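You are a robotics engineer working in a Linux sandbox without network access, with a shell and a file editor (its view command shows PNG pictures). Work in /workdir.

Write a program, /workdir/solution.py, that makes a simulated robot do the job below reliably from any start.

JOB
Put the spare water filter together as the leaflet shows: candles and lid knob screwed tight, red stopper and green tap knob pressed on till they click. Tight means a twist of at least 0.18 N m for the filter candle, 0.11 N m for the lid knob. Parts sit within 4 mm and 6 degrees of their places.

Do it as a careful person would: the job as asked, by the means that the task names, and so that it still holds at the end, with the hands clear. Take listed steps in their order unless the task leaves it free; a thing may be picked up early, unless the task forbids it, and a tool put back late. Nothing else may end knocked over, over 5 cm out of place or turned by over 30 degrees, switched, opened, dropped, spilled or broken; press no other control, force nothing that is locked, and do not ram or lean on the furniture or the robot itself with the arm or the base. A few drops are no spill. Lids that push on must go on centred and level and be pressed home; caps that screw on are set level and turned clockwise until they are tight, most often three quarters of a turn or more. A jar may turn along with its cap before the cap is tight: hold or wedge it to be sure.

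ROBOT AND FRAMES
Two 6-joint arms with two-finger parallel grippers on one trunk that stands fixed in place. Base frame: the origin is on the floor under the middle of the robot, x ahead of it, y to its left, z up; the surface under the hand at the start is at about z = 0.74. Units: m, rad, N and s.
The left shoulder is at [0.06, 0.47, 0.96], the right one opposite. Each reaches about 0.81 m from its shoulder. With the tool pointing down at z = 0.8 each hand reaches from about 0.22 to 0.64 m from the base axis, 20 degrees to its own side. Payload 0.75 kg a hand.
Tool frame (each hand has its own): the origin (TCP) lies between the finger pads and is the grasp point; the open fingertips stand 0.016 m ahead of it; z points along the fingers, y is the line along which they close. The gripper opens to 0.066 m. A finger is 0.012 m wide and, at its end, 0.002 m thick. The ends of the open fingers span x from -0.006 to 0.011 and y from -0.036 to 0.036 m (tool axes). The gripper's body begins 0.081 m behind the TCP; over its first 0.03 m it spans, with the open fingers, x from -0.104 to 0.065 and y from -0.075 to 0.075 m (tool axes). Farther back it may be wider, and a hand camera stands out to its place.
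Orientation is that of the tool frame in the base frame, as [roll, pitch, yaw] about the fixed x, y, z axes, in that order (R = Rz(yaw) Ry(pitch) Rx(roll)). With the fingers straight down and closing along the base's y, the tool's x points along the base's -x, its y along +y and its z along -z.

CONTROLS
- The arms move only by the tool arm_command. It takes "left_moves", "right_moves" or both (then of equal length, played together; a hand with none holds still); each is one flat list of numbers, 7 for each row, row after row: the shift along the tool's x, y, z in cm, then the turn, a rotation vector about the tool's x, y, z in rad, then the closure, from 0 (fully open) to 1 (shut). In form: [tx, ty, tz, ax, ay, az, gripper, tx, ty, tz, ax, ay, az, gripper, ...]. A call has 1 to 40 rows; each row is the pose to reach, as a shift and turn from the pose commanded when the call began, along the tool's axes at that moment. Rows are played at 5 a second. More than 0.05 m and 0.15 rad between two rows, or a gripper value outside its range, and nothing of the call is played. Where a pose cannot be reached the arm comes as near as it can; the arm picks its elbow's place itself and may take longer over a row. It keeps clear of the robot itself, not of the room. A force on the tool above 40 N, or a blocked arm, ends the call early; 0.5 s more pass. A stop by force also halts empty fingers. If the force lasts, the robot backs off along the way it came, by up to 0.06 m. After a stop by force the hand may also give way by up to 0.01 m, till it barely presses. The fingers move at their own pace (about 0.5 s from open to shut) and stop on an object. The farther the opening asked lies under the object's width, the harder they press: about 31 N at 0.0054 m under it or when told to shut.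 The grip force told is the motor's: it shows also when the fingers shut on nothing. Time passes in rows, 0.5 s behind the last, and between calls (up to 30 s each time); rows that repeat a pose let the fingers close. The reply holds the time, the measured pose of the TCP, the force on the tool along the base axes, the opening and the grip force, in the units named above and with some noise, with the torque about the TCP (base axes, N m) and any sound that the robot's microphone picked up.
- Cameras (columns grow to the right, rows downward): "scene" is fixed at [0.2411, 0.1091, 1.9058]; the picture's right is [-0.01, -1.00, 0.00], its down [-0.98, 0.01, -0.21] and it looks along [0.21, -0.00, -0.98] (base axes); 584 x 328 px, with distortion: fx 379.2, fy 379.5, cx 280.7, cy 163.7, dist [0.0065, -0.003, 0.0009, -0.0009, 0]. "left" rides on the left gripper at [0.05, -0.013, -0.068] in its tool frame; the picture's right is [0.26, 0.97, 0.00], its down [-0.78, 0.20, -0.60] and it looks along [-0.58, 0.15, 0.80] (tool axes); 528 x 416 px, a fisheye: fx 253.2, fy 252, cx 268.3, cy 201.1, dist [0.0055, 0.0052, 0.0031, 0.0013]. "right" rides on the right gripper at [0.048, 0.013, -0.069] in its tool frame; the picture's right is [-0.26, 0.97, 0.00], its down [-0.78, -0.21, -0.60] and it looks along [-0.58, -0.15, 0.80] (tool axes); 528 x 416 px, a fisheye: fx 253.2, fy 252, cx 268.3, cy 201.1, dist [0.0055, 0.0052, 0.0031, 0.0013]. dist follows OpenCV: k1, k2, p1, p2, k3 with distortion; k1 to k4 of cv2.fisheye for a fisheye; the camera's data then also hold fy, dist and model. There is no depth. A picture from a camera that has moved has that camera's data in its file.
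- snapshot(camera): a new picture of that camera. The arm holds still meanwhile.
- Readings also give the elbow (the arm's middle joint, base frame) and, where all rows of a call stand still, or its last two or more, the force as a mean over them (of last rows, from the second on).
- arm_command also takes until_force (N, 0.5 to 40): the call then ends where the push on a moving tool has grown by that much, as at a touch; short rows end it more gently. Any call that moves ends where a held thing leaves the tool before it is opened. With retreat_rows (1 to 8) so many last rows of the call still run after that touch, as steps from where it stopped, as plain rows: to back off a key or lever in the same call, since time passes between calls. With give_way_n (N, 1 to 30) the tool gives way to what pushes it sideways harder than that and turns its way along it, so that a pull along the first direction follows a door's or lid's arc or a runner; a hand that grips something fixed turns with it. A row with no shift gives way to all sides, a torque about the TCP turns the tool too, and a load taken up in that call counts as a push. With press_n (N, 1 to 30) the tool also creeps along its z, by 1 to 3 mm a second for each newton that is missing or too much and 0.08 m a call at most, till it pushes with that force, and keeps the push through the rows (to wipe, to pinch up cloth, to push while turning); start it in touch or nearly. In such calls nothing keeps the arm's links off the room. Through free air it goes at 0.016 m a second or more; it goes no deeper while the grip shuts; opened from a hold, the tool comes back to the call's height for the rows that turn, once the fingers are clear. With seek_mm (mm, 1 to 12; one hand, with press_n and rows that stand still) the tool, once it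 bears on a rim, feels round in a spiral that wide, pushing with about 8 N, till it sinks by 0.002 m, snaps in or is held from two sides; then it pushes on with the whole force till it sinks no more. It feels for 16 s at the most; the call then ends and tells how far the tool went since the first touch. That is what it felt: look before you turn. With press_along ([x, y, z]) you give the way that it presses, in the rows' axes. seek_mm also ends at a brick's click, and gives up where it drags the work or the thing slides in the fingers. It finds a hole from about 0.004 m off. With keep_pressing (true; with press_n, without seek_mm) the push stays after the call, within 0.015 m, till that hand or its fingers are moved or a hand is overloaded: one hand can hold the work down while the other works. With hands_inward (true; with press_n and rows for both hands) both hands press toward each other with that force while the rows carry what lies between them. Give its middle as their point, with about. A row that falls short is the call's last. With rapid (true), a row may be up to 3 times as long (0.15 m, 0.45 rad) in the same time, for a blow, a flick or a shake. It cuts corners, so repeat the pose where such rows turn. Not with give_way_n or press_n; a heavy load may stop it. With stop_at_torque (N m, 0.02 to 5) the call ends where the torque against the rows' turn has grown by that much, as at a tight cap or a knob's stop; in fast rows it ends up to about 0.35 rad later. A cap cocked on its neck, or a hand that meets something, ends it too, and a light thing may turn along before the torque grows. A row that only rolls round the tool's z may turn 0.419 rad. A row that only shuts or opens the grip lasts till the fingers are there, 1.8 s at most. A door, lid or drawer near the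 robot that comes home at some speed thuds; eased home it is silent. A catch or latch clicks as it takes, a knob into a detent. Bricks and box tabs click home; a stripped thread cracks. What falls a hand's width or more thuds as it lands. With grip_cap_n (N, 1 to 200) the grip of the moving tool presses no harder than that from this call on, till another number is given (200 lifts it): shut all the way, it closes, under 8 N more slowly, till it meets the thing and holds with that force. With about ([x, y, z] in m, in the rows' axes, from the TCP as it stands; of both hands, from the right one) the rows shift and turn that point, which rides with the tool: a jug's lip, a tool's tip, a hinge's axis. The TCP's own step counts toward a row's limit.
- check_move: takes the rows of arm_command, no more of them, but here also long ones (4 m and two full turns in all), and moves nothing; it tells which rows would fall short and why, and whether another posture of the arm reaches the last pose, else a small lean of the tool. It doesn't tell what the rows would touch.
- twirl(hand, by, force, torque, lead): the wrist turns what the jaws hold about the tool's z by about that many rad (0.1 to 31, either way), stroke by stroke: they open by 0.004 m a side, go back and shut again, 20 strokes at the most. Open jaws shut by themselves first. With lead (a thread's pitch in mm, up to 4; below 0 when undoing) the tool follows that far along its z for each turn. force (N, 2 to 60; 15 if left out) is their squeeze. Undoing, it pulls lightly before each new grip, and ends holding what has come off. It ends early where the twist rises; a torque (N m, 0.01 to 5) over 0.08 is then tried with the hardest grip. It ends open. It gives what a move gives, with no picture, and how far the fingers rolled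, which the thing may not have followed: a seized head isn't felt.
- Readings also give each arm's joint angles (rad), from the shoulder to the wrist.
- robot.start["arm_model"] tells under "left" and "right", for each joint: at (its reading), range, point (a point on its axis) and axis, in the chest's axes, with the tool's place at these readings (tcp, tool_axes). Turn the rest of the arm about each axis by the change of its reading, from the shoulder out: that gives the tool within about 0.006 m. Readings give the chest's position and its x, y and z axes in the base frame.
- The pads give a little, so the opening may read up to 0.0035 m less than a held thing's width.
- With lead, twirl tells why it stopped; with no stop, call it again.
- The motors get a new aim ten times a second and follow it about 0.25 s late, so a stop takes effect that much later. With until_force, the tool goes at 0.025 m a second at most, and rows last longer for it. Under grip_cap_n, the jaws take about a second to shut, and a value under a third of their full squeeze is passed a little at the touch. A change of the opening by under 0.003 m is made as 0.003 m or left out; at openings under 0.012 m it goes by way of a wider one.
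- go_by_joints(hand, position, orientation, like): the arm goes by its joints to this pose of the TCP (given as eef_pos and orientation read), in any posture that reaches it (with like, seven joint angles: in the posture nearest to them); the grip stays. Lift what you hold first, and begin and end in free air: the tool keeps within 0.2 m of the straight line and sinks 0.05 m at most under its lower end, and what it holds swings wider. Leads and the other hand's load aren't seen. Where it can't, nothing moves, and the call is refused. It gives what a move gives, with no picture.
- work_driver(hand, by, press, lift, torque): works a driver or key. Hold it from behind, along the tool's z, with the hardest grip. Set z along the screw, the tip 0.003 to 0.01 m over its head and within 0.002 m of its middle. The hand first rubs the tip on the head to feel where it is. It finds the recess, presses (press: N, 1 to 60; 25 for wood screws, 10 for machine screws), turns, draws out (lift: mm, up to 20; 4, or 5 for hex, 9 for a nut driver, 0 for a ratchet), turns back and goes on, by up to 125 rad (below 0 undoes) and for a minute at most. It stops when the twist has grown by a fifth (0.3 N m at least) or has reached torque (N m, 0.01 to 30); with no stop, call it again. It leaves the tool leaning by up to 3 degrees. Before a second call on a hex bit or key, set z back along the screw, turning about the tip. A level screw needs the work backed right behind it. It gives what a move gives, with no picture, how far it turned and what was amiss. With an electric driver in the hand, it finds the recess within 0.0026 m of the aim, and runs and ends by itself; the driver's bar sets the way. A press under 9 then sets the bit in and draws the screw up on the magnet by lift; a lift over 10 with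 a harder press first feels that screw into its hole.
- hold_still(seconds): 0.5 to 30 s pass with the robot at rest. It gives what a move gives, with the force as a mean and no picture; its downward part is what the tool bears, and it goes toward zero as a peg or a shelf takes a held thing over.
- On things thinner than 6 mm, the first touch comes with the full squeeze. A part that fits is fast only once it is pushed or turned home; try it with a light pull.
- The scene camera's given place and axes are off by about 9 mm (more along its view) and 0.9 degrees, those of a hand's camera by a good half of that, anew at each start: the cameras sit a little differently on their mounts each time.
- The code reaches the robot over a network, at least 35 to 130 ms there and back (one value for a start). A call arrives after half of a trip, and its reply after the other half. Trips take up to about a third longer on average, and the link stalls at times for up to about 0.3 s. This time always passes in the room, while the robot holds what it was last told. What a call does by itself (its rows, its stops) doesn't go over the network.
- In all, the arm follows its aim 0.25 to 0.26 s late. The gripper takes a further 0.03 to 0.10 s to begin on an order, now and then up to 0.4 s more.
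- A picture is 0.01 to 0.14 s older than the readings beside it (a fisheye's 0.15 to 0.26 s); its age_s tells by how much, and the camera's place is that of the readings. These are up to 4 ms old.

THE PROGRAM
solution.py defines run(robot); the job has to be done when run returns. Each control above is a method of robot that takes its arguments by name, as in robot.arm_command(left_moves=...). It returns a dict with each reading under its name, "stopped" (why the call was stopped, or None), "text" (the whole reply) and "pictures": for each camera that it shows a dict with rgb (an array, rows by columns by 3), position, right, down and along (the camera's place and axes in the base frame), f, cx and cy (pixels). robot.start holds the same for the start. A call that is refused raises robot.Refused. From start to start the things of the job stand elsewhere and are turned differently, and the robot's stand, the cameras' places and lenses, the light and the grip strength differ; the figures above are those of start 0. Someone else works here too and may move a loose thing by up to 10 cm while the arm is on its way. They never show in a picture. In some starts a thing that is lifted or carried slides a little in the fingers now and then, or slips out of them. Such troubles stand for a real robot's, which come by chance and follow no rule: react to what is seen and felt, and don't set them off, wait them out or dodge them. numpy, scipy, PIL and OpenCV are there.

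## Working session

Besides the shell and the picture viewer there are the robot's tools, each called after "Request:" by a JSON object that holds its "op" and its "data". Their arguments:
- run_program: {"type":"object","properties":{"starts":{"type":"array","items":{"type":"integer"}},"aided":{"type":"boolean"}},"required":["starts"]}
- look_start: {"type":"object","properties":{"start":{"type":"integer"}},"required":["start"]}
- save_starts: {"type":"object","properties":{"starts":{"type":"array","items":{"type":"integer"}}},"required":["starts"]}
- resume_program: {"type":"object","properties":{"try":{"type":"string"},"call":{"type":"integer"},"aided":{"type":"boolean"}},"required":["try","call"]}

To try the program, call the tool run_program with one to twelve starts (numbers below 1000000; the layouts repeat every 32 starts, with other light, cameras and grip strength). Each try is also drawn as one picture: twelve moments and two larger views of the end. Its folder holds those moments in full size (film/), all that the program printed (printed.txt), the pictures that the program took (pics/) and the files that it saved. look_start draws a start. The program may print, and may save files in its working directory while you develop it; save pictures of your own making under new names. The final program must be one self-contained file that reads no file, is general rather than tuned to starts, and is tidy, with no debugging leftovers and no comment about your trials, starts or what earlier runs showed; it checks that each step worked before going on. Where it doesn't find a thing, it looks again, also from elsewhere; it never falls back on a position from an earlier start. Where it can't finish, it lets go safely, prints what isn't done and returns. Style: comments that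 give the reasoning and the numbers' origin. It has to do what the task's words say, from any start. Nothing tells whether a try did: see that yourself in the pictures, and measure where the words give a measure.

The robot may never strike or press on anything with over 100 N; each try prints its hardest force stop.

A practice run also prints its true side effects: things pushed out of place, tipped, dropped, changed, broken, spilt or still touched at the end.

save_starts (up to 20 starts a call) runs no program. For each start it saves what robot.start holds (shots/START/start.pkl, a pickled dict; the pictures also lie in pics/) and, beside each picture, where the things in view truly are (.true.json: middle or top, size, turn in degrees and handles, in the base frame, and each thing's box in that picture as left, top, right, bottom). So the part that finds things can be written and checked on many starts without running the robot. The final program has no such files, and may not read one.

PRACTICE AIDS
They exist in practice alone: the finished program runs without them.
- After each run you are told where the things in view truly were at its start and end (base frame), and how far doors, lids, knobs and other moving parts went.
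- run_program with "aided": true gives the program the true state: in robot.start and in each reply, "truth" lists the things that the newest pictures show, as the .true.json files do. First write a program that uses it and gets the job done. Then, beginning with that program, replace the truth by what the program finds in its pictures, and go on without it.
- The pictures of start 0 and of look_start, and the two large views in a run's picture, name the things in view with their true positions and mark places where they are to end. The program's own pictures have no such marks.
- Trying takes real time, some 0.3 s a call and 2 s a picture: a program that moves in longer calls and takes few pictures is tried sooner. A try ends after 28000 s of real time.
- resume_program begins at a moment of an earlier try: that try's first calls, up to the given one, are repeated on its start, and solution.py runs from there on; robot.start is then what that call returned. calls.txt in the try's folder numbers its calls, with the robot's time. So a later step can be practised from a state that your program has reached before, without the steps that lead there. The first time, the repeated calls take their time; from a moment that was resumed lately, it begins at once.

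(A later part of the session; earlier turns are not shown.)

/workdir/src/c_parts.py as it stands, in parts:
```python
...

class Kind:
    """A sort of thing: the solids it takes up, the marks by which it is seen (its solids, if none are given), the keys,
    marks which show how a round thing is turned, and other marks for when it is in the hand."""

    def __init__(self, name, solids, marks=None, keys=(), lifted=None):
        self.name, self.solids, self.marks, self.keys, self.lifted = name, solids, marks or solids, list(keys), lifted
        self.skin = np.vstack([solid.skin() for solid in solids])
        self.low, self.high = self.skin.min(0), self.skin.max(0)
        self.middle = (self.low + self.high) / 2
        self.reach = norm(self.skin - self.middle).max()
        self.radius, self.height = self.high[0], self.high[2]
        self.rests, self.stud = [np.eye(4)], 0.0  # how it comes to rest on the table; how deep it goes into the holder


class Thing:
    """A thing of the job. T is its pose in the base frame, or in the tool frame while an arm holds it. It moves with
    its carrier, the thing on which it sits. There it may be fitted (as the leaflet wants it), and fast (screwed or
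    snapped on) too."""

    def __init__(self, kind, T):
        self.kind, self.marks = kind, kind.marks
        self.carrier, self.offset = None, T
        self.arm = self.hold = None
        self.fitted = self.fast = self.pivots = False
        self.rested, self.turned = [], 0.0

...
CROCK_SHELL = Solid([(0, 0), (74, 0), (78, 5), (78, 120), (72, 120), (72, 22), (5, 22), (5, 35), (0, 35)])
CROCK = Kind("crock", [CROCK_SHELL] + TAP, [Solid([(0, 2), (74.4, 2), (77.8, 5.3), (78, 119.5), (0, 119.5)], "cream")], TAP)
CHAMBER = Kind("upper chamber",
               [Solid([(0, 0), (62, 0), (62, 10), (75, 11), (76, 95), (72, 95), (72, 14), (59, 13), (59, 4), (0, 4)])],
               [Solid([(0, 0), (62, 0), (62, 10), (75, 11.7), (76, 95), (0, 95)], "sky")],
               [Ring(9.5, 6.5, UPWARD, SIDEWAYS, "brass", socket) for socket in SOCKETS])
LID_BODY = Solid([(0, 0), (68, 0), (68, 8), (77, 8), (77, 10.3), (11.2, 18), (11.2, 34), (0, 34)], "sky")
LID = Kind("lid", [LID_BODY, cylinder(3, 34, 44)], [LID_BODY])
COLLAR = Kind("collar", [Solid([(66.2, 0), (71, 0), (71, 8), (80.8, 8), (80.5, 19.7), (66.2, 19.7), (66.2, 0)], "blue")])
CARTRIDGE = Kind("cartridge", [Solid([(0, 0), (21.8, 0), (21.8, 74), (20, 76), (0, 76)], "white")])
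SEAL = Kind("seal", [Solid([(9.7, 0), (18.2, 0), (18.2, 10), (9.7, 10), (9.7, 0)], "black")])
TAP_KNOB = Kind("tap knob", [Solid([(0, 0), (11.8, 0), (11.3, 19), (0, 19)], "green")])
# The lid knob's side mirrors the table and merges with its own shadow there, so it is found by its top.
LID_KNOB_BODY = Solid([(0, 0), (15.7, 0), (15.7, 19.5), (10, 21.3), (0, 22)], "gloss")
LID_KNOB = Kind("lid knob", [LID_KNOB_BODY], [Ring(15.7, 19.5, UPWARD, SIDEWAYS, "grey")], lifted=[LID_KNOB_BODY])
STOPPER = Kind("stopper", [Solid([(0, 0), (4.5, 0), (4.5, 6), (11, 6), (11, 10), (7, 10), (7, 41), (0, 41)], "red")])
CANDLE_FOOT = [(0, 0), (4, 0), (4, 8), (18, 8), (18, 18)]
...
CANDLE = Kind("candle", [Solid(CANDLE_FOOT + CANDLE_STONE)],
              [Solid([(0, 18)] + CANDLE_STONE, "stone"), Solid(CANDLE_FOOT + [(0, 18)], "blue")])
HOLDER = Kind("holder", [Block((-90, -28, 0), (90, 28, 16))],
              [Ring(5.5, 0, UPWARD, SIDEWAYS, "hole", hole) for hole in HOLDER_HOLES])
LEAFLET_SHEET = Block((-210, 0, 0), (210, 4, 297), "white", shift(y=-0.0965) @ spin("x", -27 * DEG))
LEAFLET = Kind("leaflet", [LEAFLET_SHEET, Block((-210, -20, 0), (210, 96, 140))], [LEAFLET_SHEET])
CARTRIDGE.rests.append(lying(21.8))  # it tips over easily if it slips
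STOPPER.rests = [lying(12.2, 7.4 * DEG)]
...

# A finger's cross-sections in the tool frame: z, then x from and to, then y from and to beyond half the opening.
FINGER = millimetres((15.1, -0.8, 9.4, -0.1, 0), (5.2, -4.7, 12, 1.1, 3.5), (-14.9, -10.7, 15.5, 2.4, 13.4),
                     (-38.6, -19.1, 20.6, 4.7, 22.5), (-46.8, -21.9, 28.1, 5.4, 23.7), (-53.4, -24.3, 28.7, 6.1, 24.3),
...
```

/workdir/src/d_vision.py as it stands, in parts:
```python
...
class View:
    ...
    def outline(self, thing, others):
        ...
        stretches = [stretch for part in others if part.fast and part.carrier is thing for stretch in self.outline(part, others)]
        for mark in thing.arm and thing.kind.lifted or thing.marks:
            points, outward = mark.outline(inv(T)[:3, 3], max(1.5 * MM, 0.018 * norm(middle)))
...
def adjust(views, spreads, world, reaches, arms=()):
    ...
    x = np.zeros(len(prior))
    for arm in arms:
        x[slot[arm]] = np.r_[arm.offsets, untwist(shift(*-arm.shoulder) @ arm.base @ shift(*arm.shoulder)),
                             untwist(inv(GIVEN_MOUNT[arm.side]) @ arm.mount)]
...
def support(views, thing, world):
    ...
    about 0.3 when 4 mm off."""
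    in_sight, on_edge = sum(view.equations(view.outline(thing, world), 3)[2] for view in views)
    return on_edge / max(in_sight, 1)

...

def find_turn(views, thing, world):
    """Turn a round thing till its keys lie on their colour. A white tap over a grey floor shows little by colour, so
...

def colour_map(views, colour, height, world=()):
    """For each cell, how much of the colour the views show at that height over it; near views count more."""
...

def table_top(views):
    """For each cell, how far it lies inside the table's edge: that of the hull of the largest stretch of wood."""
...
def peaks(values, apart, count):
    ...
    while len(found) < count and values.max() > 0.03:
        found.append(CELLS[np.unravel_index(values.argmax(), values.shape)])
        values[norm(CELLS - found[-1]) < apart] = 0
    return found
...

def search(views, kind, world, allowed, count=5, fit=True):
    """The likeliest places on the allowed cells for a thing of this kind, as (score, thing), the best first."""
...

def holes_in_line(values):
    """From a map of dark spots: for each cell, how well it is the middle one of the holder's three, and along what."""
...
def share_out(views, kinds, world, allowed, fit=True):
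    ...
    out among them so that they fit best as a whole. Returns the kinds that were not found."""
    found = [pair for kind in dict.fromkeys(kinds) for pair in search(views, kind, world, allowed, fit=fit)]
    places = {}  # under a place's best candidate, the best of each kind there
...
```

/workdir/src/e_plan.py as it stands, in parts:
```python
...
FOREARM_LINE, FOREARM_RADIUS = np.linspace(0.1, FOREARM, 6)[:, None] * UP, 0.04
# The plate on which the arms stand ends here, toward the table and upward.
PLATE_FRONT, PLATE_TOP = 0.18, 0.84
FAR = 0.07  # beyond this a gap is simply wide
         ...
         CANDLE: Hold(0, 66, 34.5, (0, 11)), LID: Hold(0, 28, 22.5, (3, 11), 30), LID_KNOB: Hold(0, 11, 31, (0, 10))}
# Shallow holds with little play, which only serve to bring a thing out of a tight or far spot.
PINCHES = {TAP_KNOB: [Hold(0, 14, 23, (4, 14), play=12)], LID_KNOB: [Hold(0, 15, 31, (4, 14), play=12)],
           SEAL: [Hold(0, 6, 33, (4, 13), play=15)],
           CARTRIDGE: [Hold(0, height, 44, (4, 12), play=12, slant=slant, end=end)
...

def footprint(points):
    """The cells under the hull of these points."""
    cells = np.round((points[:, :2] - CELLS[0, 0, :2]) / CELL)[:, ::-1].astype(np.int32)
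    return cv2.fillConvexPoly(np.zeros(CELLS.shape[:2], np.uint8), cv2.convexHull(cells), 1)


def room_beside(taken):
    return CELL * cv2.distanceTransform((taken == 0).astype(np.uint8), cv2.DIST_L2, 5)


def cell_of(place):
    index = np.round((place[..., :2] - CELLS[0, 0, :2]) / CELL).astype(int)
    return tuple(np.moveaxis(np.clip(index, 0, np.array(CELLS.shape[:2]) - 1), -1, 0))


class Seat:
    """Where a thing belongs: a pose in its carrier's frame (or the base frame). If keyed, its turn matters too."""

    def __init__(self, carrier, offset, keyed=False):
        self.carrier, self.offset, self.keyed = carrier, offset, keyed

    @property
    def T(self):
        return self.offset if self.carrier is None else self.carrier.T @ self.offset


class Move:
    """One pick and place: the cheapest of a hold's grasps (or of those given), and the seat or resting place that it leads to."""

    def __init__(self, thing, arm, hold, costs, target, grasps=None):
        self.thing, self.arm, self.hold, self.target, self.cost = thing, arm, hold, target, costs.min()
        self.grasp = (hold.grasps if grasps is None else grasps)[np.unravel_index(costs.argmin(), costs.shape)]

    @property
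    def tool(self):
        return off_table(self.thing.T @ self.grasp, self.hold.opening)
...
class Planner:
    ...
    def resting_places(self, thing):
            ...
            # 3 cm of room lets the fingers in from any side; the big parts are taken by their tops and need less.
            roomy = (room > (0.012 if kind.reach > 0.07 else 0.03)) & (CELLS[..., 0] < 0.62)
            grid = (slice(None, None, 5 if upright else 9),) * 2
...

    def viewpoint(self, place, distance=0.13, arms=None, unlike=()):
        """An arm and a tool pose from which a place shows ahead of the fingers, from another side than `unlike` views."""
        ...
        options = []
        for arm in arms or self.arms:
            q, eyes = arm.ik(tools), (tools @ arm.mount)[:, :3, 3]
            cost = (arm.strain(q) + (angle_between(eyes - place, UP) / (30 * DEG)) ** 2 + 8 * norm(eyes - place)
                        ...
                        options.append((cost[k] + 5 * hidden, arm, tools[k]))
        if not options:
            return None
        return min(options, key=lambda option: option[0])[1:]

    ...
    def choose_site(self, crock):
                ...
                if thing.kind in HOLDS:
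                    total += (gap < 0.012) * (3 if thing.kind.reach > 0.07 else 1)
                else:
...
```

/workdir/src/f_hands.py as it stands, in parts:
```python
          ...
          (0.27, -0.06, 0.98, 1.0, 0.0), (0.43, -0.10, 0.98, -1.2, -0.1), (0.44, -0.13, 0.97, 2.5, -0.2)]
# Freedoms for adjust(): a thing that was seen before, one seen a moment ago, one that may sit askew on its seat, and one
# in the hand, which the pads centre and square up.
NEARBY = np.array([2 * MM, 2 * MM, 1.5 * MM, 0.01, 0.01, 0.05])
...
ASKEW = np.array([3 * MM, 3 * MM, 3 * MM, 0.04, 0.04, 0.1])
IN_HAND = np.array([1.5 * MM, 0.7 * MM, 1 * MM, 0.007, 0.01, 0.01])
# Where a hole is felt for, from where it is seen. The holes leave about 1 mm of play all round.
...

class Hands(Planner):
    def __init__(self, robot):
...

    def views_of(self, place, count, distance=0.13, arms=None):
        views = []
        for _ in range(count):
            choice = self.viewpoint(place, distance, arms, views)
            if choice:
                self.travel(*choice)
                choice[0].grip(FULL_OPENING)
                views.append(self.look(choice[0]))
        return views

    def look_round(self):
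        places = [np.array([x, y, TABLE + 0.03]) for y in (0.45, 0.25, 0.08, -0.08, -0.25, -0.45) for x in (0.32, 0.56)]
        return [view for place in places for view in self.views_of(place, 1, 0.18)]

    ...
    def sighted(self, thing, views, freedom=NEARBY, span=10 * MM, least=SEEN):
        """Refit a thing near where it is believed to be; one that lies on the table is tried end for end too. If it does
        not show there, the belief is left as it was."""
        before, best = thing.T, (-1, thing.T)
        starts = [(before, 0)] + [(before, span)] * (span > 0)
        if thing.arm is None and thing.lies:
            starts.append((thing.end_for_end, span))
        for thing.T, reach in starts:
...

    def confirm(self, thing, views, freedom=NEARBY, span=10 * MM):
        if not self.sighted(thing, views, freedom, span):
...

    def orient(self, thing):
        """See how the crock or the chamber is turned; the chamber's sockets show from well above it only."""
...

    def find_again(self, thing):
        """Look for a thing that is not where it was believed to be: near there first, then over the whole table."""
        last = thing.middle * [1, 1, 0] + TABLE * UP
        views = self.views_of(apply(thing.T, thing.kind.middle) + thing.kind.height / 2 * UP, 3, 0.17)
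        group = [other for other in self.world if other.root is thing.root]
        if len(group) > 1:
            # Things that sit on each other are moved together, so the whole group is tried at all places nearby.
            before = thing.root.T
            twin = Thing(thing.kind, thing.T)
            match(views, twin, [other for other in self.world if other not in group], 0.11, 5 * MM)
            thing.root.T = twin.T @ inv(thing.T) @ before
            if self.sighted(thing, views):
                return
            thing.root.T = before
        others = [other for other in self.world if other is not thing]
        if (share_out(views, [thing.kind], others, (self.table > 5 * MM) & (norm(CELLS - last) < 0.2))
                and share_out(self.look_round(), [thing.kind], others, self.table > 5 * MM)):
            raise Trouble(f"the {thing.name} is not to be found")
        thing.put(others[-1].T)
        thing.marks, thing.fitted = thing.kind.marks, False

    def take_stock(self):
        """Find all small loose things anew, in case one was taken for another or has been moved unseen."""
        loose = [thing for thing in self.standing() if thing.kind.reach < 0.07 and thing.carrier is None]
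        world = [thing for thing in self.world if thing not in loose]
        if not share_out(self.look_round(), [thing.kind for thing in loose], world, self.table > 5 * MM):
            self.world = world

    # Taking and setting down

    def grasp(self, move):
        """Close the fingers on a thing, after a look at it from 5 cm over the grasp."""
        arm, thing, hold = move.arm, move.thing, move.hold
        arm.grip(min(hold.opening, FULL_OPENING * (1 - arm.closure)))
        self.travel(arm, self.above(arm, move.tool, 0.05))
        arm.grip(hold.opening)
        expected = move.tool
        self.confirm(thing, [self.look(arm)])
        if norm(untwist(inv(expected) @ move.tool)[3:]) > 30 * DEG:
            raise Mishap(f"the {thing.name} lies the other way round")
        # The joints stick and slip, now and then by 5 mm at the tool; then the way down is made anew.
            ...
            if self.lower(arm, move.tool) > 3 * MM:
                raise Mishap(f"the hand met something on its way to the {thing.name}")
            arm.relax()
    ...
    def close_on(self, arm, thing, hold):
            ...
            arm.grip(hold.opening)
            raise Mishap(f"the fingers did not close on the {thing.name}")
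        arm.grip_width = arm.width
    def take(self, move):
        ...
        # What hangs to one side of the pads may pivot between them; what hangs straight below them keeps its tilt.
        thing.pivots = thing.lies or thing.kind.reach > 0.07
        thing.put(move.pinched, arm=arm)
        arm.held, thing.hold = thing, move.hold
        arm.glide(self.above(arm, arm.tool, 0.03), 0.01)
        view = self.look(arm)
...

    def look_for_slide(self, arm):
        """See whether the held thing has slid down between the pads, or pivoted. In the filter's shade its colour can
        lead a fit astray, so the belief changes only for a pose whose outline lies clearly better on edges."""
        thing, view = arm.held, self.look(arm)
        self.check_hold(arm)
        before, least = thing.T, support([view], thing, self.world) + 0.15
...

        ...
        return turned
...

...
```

```bash
cd /workdir && cp -r src src_v6 && cat > /tmp/e.py <<'E'
from ed import *
# ---- parts
between(C,'class Kind:','class Thing:','''class Kind:
    """A sort of thing.

    solids: the room that it takes up
    marks: what it is seen by, if not by its solids; `aloft` replaces them when it is in the hand or on its side
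    keys: marks that show how a round thing is turned
    rest, tipped: how it stands or lies on the table, and how after falling over
    stud, bore: the length of the stud, or the radius of the hole, at its foot
    floor: the height at which it would catch a small thing that is dropped on it
    """

    def __init__(self, name, solids, marks=None, aloft=None, keys=(), rest=np.eye(4), tipped=None, stud=0, bore=0, floor=0):
        self.name, self.solids, self.marks, self.aloft, self.keys = name, solids, marks or solids, aloft, list(keys)
        self.rests = [rest] if tipped is None else [rest, tipped]
        self.stud, self.bore, self.floor = millimetres(stud, bore, floor)
        self.skin = np.vstack([solid.skin() for solid in solids])
        low, high = self.skin.min(0), self.skin.max(0)
        self.middle, self.radius, self.height = (low + high) / 2, high[0], high[2]
        self.reach = norm(self.skin - self.middle).max()
        self.big = self.reach > 0.07


''')
sub(C,'''snapped on) too."""''','''snapped on) too. If it is astray, it has to be looked for."""''')
sub(C,"self.fitted = self.fast = self.pivots = False\n        self.rested, self.turned = [], 0.0","self.fitted = self.fast = self.pivots = self.astray = False\n        self.rested, self.turned = [], 0.0")
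sub(C,"self.arm = self.hold = None","self.arm = self.hold = self.bound_for = None")
between(C,'''    @property
    def end_for_end''','''    @property
    def root''','''    @property
    def shown(self):
        return self.kind.aloft if self.kind.aloft and (self.arm or self.lies) else self.marks

''')
sub(C,'''CROCK = Kind("crock", [CROCK_SHELL] + TAP, [Solid([(0, 2), (74.4, 2), (77.8, 5.3), (78, 119.5), (0, 119.5)], "cream")], TAP)''',
'''CROCK = Kind("crock", [CROCK_SHELL] + TAP, [Solid([(0, 2), (74.4, 2), (77.8, 5.3), (78, 119.5), (0, 119.5)], "cream")],
             keys=TAP, floor=22)''')
sub(C,'''               [Ring(9.5, 6.5, UPWARD, SIDEWAYS, "brass", socket) for socket in SOCKETS])''','''               keys=[Ring(9.5, 6.5, UPWARD, SIDEWAYS, "brass", socket) for socket in SOCKETS], tipped=lying(75.5), floor=4)''')
sub(C,"cylinder(3, 34, 44)], [LID_BODY])","cylinder(3, 34, 44)], [LID_BODY], floor=14)")
sub(C,'''(20, 76), (0, 76)], "white")])''','''(20, 76), (0, 76)], "white")],
                 tipped=lying(21.8), bore=5.5)''')
sub(C,'''(0, 19)], "green")])''','''(0, 19)], "green")], tipped=lying(11.7), bore=4)''')
sub(C,'''"grey")], lifted=[LID_KNOB_BODY])''','''"grey")], aloft=[LID_KNOB_BODY],
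                tipped=lying(15.7))''')
sub(C,'''(7, 41), (0, 41)], "red")])''','''(7, 41), (0, 41)], "red")],
               rest=lying(12.2, 7.4 * DEG), stud=6)''')
sub(C,'''Solid(CANDLE_FOOT + [(0, 18)], "blue")])''','''Solid(CANDLE_FOOT + [(0, 18)], "blue")],
              rest=lying(18.5, 1.5 * DEG), stud=8.5)''')
sub(C,'''"hole", hole) for hole in HOLDER_HOLES])''','''"hole", hole) for hole in HOLDER_HOLES], floor=16)''')
between(C,"CARTRIDGE.rests.append","\n# A finger's","")
# ---- vision
sub(D,"for mark in thing.arm and thing.kind.lifted or thing.marks:","for mark in thing.shown:")
sub(D,'''    in_sight, on_edge = sum(view.equations(view.outline(thing, world), 3)[2] for view in views)
    return''','''    in_sight, on_edge = sum((view.equations(view.outline(thing, world), 3)[2] for view in views), np.zeros(2))
    return''')
sub(D,'''def find_turn(''','''def on_its_head(view, thing):
    """Whether the hole in the foot of a standing thing shows at its top."""
    circles = np.array([circle(24) * share * thing.kind.bore + thing.kind.height * UP for share in (0.5, 1.8)])
    hole, beside = log_colour(sample(view.rgb, view.project(apply(view.seen_from(thing), circles)))).mean((1, 2))
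    return beside - hole > 0.3


def find_turn(''')
between(D,"def colour_map(","def table_top(",'''def footprint(points):
    """The cells under the hull of these points."""
    cells = np.round((points[:, :2] - CELLS[0, 0, :2]) / CELL)[:, ::-1].astype(np.int32)
    return cv2.fillConvexPoly(np.zeros(CELLS.shape[:2], np.uint8), cv2.convexHull(cells), 1)


def cell_of(place):
    index = np.round((place[..., :2] - CELLS[0, 0, :2]) / CELL).astype(int)
    return tuple(np.moveaxis(np.clip(index, 0, np.array(CELLS.shape[:2]) - 1), -1, 0))


def floors(things):
    """For each cell, the place where a small thing that is dropped there comes down."""
    ground = CELLS.copy()
    for thing in things:
        if thing.kind.floor and not thing.lies:
            cells = footprint(apply(thing.T, thing.kind.solids[0].skin(15 * MM)))
            ground[..., 2] = np.maximum(ground[..., 2], cells * (thing.T[2, 3] + thing.kind.floor))
    return ground


def colour_map(views, colour, height, world=(), ground=CELLS):
    """For each cell, how much of the colour the views show at that height over the ground; near views count more."""
    total, weight = np.zeros((2,) + CELLS.shape[:2], np.float32)
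    for view in views:
        points = apply(inv(view.camera), ground + height * UP)
        pixels = view.project(points)
        in_sight = np.where(ground[..., 2] > TABLE, sample(view.usable, pixels), sample(view.open_ground(world), pixels))
        w = in_sight * (0.25 / norm(points)) ** 2
        total += w * sample(view.like(colour), pixels)
        weight += w
    return total / (weight + 0.1)


''')
between(D,"def search(","def holes_in_line(",'''def search(views, kind, world, allowed, fit=True, fallen=False):
    """The likeliest places on the allowed cells for a thing of this kind, as (score, thing), the best first. One that
    has fallen may also lie on its side, or on top of another."""
    found, standing = [], [other for other in world if other.arm is None]
    ground = floors(standing) if fallen and not kind.big else CELLS
    for rest in kind.rests[:1 + fallen]:
        middle = apply(rest, kind.middle * UP)
        height, radius = (kind.height, 6 * MM) if kind is HOLDER else (middle[2], min(kind.radius, 0.1))
        colours = colour_map(views, Thing(kind, rest).shown[0].colour, height, world, ground)
        values = blobs(colours, radius) * allowed * (gaps(ground + max(height, 8 * MM) * UP, standing) > MM)
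        yaws = np.arange(0, 360, 15 if fallen else 30) * DEG if rest[2, 2] < 0.9 else [0]
        if kind is LEAFLET:
            yaws = np.arange(-130, -49, 10) * DEG
        if kind is HOLDER:
            values, turned = holes_in_line(values)
        for cell in peaks(values, 1.5 * radius, 5):
            if kind is HOLDER:
                yaws = turned[cell] + np.array([0, np.pi])
            close = nearest(views, ground[cell])
            tries = [Thing(kind, shift(*ground[cell]) @ spin("z", yaw) @ shift(*-middle[:2]) @ rest) for yaw in yaws]
            scores = [match(close, thing, world, radius, radius / 5) for thing in tries]
            for k in np.argsort(scores)[::-1][:3]:
                if fit:
                    adjust(close, {tries[k]: ON_TABLE}, world, (12, 12, 6, 3) if kind.big else (5, 4, 3))
                    scores[k] = evidence(close, tries[k], world)
                # What would cut into a known thing is likely just an edge or the shadow of that thing.
                cuts = fit and gaps(apply(tries[k].T, kind.skin), standing).min() < (-8 if fallen else -1.4) * MM
                found.append((scores[k] / (1 + cuts), tries[k]))
    return sorted(found, key=lambda pair: -pair[0])


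''')
sub(D,'''        found.append(CELLS[np.unravel_index(values.argmax(), values.shape)])
        values[norm(CELLS - found[-1]) < apart] = 0''','''        found.append(np.unravel_index(values.argmax(), values.shape))
        values[norm(CELLS - CELLS[found[-1]]) < apart] = 0''')
sub(D,"for pair in search(views, kind, world, allowed, fit=fit)]","for pair in search(views, kind, world, allowed, fit)]")
# ---- plan
between(P,"def footprint(","def room_beside(","")
between(P,"def cell_of(","class Seat:","")
sub(P,'''# The plate on which the arms stand ends here, toward the table and upward.
PLATE_FRONT, PLATE_TOP = 0.18, 0.84''','''# The plate on which the arms stand, with the margin that the robot keeps from it, ends here, toward the table and upward.
PLATE_FRONT, PLATE_TOP = 0.187, 0.847''')
sub(P,"0.012 if kind.reach > 0.07 else 0.03","0.012 if kind.big else 0.03")
sub(P,"(3 if thing.kind.reach > 0.07 else 1)","(3 if thing.kind.big else 1)")
sub(P,'''PINCHES = {TAP_KNOB: [Hold(0, 14, 23, (4, 14), play=12)], LID_KNOB: [Hold(0, 15, 31, (4, 14), play=12)],
           SEAL:''','''PINCHES = {TAP_KNOB: [Hold(0, height, 23, (4, 14), play=12, end=end) for height, end in ((14, 0), (6, 180))],
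           LID_KNOB: [Hold(0, 15, 31, (4, 14), play=12)], SEAL:''')
sub(P,"only serve to bring a thing out of a tight or far spot.","only serve to bring a thing out of a tight or far spot, or off its head.")
# ---- hands
sub(H,'''one that may sit askew on its seat, and one
# in the hand, which the pads centre and square up.''','''one that may sit askew on its seat, one
# that may have fallen against another, and one in the hand, which the pads centre and square up.''')
sub(H,"IN_HAND = np","LEANING = np.array([6 * MM, 6 * MM, 6 * MM, 0.15, 0.15, 0.15])\nIN_HAND = np")
between(H,"    def views_of(","    def look_round(",'''    def views_of(self, place, count, distance=0.13, arms=None):
        """Up to so many views of a place. A big thing in the hand would fill the picture, so its arm takes none."""
        arms, views = [arm for arm in arms or self.arms if not (arm.held and arm.held.kind.big)], []
        for _ in range(count):
            arm, T = self.viewpoint(place, distance, arms, views)
            if arm:
                self.travel(arm, T)
                if not arm.held:
                    arm.grip(FULL_OPENING)
                views.append(self.look(arm))
        return views

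''')
sub(P,"def viewpoint(self, place, distance=0.13, arms=None, unlike=()):","def viewpoint(self, place, distance, arms, unlike):")
sub(P,"        for arm in arms or self.arms:\n            q, eyes","        for arm in arms:\n            q, eyes")
sub(P,'''        if not options:
            return None
        return min(options, key=lambda option: option[0])[1:]''','''        return min(options, key=lambda option: option[0], default=(0, None, None))[1:]''')
sub(H,"is believed to be; one that lies on the table is tried end for end too. If it does\n        not show there,","is believed to be; a lying candle or stopper is tried end for end too. If it does\n        not show there,")
sub(H,'''        if thing.arm is None and thing.lies:
            starts.append((thing.end_for_end, span))''','''        if thing.arm is None and thing.lies and thing.kind.stud:
            starts.append((shift(*thing.middle) @ spin("z", np.pi) @ shift(*-thing.middle) @ before, span))''')
between(H,"    def confirm(","    def orient(",'''    def refit(self, thing, views, freedom):
        """Let a thing's pose change by a wide freedom. Then shade can lead the fit astray, so the new pose is kept only
        if its outline lies clearly better on edges."""
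        before, least = thing.T, support(views, thing, self.world) + 0.15
        self.sighted(thing, views, freedom, span=0, least=0.05)
        if support(views, thing, self.world) < max(least, 0.55):
            thing.T = before

    def confirm(self, thing, views, freedom=NEARBY, span=10 * MM):
        if not self.sighted(thing, views, freedom, span):
            raise lost(thing, f"the {thing.name} is not where it was")

''')
sub(H,"class Hands(Planner):",'''def lost(thing, message):
    """A mishap that puts in doubt where a thing is."""
    thing.astray = True
    return Mishap(message)


class Hands(Planner):''')
between(H,"    def find_again(","    def take_stock(",'''    def find_again(self, thing):
        """Look for a thing that is astray: with the things that it is stacked with, then on its own near its last place,
        and unless it is plain to see there, all over the table."""
        views = self.views_of(thing.middle + thing.kind.height / 2 * UP, 3, 0.17)
        if not self.find_stack(thing, views):
            score, found, views = self.find_alone(thing, views, norm(CELLS - thing.middle * [1, 1, 0] - TABLE * UP) < 0.2)
            if score < 0.4:
                score, found, views = max((score, found, views), self.find_alone(thing, self.look_round(), True),
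                                          key=lambda result: result[0])
            if score < SEEN:
                raise Trouble(f"the {thing.name} is not to be found")
            thing.put(found.T)
            thing.marks, thing.fitted = thing.kind.marks, False
            self.refit(thing, views, LEANING)
        thing.astray = False

    def find_stack(self, thing, views):
        """Things that sit on each other are moved together, so the stack is tried at all places within 11 cm, by a part
        that is sure to be in it. Returns whether the thing is still on it."""
        root, before = thing.root, thing.root.T
        part = thing.carrier if thing.carrier and not thing.fitted else thing
        apart = [other for other in self.world if other.root is not root]
        if len(apart) == len(self.world) - 1:
            return False
        if not self.sighted(part, views, least=0.4):
            twin = Thing(part.kind, part.T)
            match(views, twin, apart, 0.11, 5 * MM)
            root.T = twin.T @ inv(part.T) @ before
            if not self.sighted(part, views):
                root.T = before
                return False
        return part is thing or self.sighted(thing, views, ASKEW, thing.kind.radius / 3, least=0.3)

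    def find_alone(self, thing, views, allowed):
        """The best sign of a thing on the allowed cells, checked from close by: its score, a twin there, and the views."""
        others = [other for other in self.world if other is not thing]

        def best(cells):
            found = search(views, thing.kind, others, cells & (self.table > 5 * MM), fallen=True)
            return next((pair for pair in found if not any(overlap(pair[1], other) for other in others)), (0, None))

        score, twin = best(allowed)
        if score > SEEN:
            views = self.views_of(twin.middle + thing.kind.height / 2 * UP, 3, 0.15) or views
            score, twin = best(norm((CELLS - twin.middle)[..., :2]) < 0.06)
        return score, twin, views

''')
sub(H,"if thing.kind.reach < 0.07 and thing.carrier is None]","if not thing.kind.big and thing.carrier is None]")
sub(H,'''        expected = move.tool
        self.confirm(thing, [self.look(arm)])
''','''        expected, view = move.tool, self.look(arm)
        self.confirm(thing, [view])
        if thing.kind.bore and not thing.lies and on_its_head(view, thing):
            thing.T = thing.T @ shift(z=thing.kind.height) @ spin("x", np.pi)
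            raise Mishap(f"the {thing.name} stands on its head")
''')
sub(H,'''raise Mishap(f"the hand met something on its way to the {thing.name}")''','''raise lost(thing, f"the hand met something on its way to the {thing.name}")''')
sub(H,'''raise Mishap(f"the fingers did not close on the {thing.name}")''','''raise lost(thing, f"the fingers did not close on the {thing.name}")''')
sub(H,"thing.lies or thing.kind.reach > 0.07","thing.lies or thing.kind.big")
sub(H,"arm.held, thing.hold = thing, move.hold\n","arm.held, thing.hold, thing.bound_for = thing, move.hold, move.target\n")
between(H,"    def look_for_slide(","    def let_go(",'''    def look_for_slide(self, arm):
        """See whether the held thing has slid down between the pads, or pivoted."""
        thing, view = arm.held, self.look(arm)
        self.check_hold(arm)
        self.refit(thing, [view], np.r_[0.7 * MM + 3.5 * MM * abs(arm.tool[2, :3]), 0.01, 0.15 if thing.pivots else 0.015, 0.02])
        return view

''')
sub(H,'''raise Mishap(f"the {carrier.name} is not where it was")''','''raise lost(carrier, f"the {carrier.name} is not where it was")''')
between(H,"    def free_hands(","    # Fastening",'''    def free_hands(self):
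        """After a mishap: lift the hands off the work, look for what is astray, and put down what they still hold."""
        for arm in self.arms:
            if arm.held:
                arm.relax()
                arm.glide(self.above(arm, arm.tool, 0.025), 0.008)
                if arm.emptied:
                    self.write_off(arm)
            elif abs(arm.q - PARK).max() > 0.1:
                arm.relax()
                self.back_off(arm)
        for thing in self.standing():
            if thing.astray:
                self.find_again(thing)
        for arm in self.arms:
            if arm.held:
                self.look_for_slide(arm)
                self.set_down(arm, self.place_aside(arm))

    def write_off(self, arm):
        """The held thing has slipped out. It is likeliest to be straight below: in its seat, if that is there."""
        thing, seat = arm.held, arm.held.bound_for
        last = arm.tool @ thing.T
        if seat and seat.carrier and norm((last - seat.T)[:2, 3]) < 0.02:
            thing.put(seat.T, seat.carrier)
        else:
            thing.put(shift(*floors(self.standing())[cell_of(last[:3, 3])]) @ thing.kind.rests[0])
        arm.held, thing.astray = None, True

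''')
sub(H,'''        if "snap" not in self.link.sounds[heard:]:
            raise''','''        if "snap" not in self.link.sounds[heard:]:
            arm.held.T = inv(arm.tool) @ start @ arm.held.T  # it has not given way, so the pads have slid along it
            raise''')
# ---- job
sub(J,'''            self.find_again(seal)
            raise Mishap("the seal does not lie round its socket")''','''            raise lost(seal, "the seal does not lie round its socket")''')
sub(J,'''        if norm(error[:2, 3]) > 3.5 * MM or error[2, 3] > 3.5 * MM or angle_between(error[:3, 2], UP) * thing.kind.reach > 3 * MM:
''','''        off = apply(error, thing.kind.middle) - thing.kind.middle
        if max(norm(off[:2]), off[2]) > 3.5 * MM or angle_between(error[:3, 2], UP) * thing.kind.reach > 3 * MM:
''')
between(J,"    def fit_chamber(","    def off_centre(",'''    def fit_chamber(self):
        chamber, collar = self.loose(CHAMBER), self.one(COLLAR)
        if chamber.marks is CHAMBER.marks:
            self.orient(chamber)
        self.lay_on(chamber, Seat(collar, shift(z=0.0097), keyed=True), 10 * MM)
        # One socket is easily taken for the other if the chamber did not stand level, so its turn is found once more.
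        chamber.fitted = False
        self.orient(chamber)
        if angle_between(chamber.T[:3, 0], collar.T[:3, 0]) > 20 * DEG:
            raise Mishap("the upper chamber faces the wrong way")
        chamber.fitted = True

''')
E
python3 /tmp/e.py; grep -n "reach > 0.07\|reach < 0.07\|\.low\b\|\.high\b" src/*.py exp/dev*.py lib.py exp/p1.py | cut -c1-150; ./mk.sh exp/full.py
```

```text
src/c_parts.py:117:        (self.low, self.high), self.colour, self.at, self.back = millimetres(low, high), colour, at, inv(at)
src/c_parts.py:121:        out = np.maximum(self.low - p, p - self.high)
src/c_parts.py:127:            t = (np.array([self.low, self.high])[:, None] - p) / (apply(self.back, eye) - p)
src/c_parts.py:131:        axes = [np.linspace(a, b, int((b - a) / gap) + 2) for a, b in zip(self.low, self.high)]
src/c_parts.py:133:        return apply(self.at, p[((p == self.low) | (p == self.high)).sum(1) >= 2])
src/c_parts.py:137:        (x0, y, z0), (x1, _, z1) = self.low, self.high
src/c_parts.py:167:        self.big = self.reach > 0.07
```

```bash
cd /workdir && ls && wc -l src/*.py exp/*.py && cat mk.sh
```

```text
__pycache__
crops.py
ed.py
exp
lay.py
lg.sh
lib.py
mk.sh
mont.py
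pall.sh
pics
pk.sh
runs
shots
solution.py
src
src_v1
src_v2
src_v3
src_v4
src_v5
src_v6
start0
truth.py
v
    95 src/a_geometry.py
   262 src/b_arm.py
   275 src/c_parts.py
   488 src/d_vision.py
   472 src/e_plan.py
   487 src/f_hands.py
   250 src/g_job.py
    20 exp/c1.py
    27 exp/c2.py
    24 exp/col.py
    62 exp/dev.py
   152 exp/devjob.py
    26 exp/drop.py
    20 exp/e1.py
    18 exp/e10.py
    47 exp/e11.py
    29 exp/e12.py
    30 exp/e13.py
    38 exp/e2.py
    29 exp/e3.py
    26 exp/e4.py
    33 exp/e5.py
    16 exp/e6.py
    18 exp/e7.py
    13 exp/e8.py
    13 exp/e9.py
     1 exp/full.py
    20 exp/h1.py
    23 exp/h2.py
    55 exp/lib0.py
    54 exp/p1.py
    57 exp/p2.py
    17 exp/p3.py
    10 exp/p4.py
     9 exp/p5.py
    17 exp/peek.py
    16 exp/q1.py
    31 exp/r1.py
     7 exp/r2.py
     8 exp/s1.py
     7 exp/s2.py
    19 exp/s3.py
    12 exp/show.py
    14 exp/slip.py
    10 exp/t1.py
    17 exp/t10.py
    24 exp/t11.py
     6 exp/t12.py
     7 exp/t13.py
    24 exp/t14.py
    30 exp/t15.py
    13 exp/t16.py
    15 exp/t17.py
    22 exp/t18.py
    10 exp/t19.py
    15 exp/t2.py
     9 exp/t20.py
    48 exp/t3.py
    46 exp/t4.py
    12 exp/t5.py
    38 exp/t6.py
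    20 exp/t7.py
    14 exp/t8.py
    31 exp/t9.py
    14 exp/v1.py
   175 exp/vis0.py
  3947 total
#!/bin/bash
# mk.sh exp/eN.py : dev build ; mk.sh : final build
cd /workdir; if [ -n "$1" ]; then cat src/*.py exp/dev.py exp/devjob.py "$1" > solution.py; else cat src/*.py > solution.py; fi; python3 -m py_compile solution.py
```

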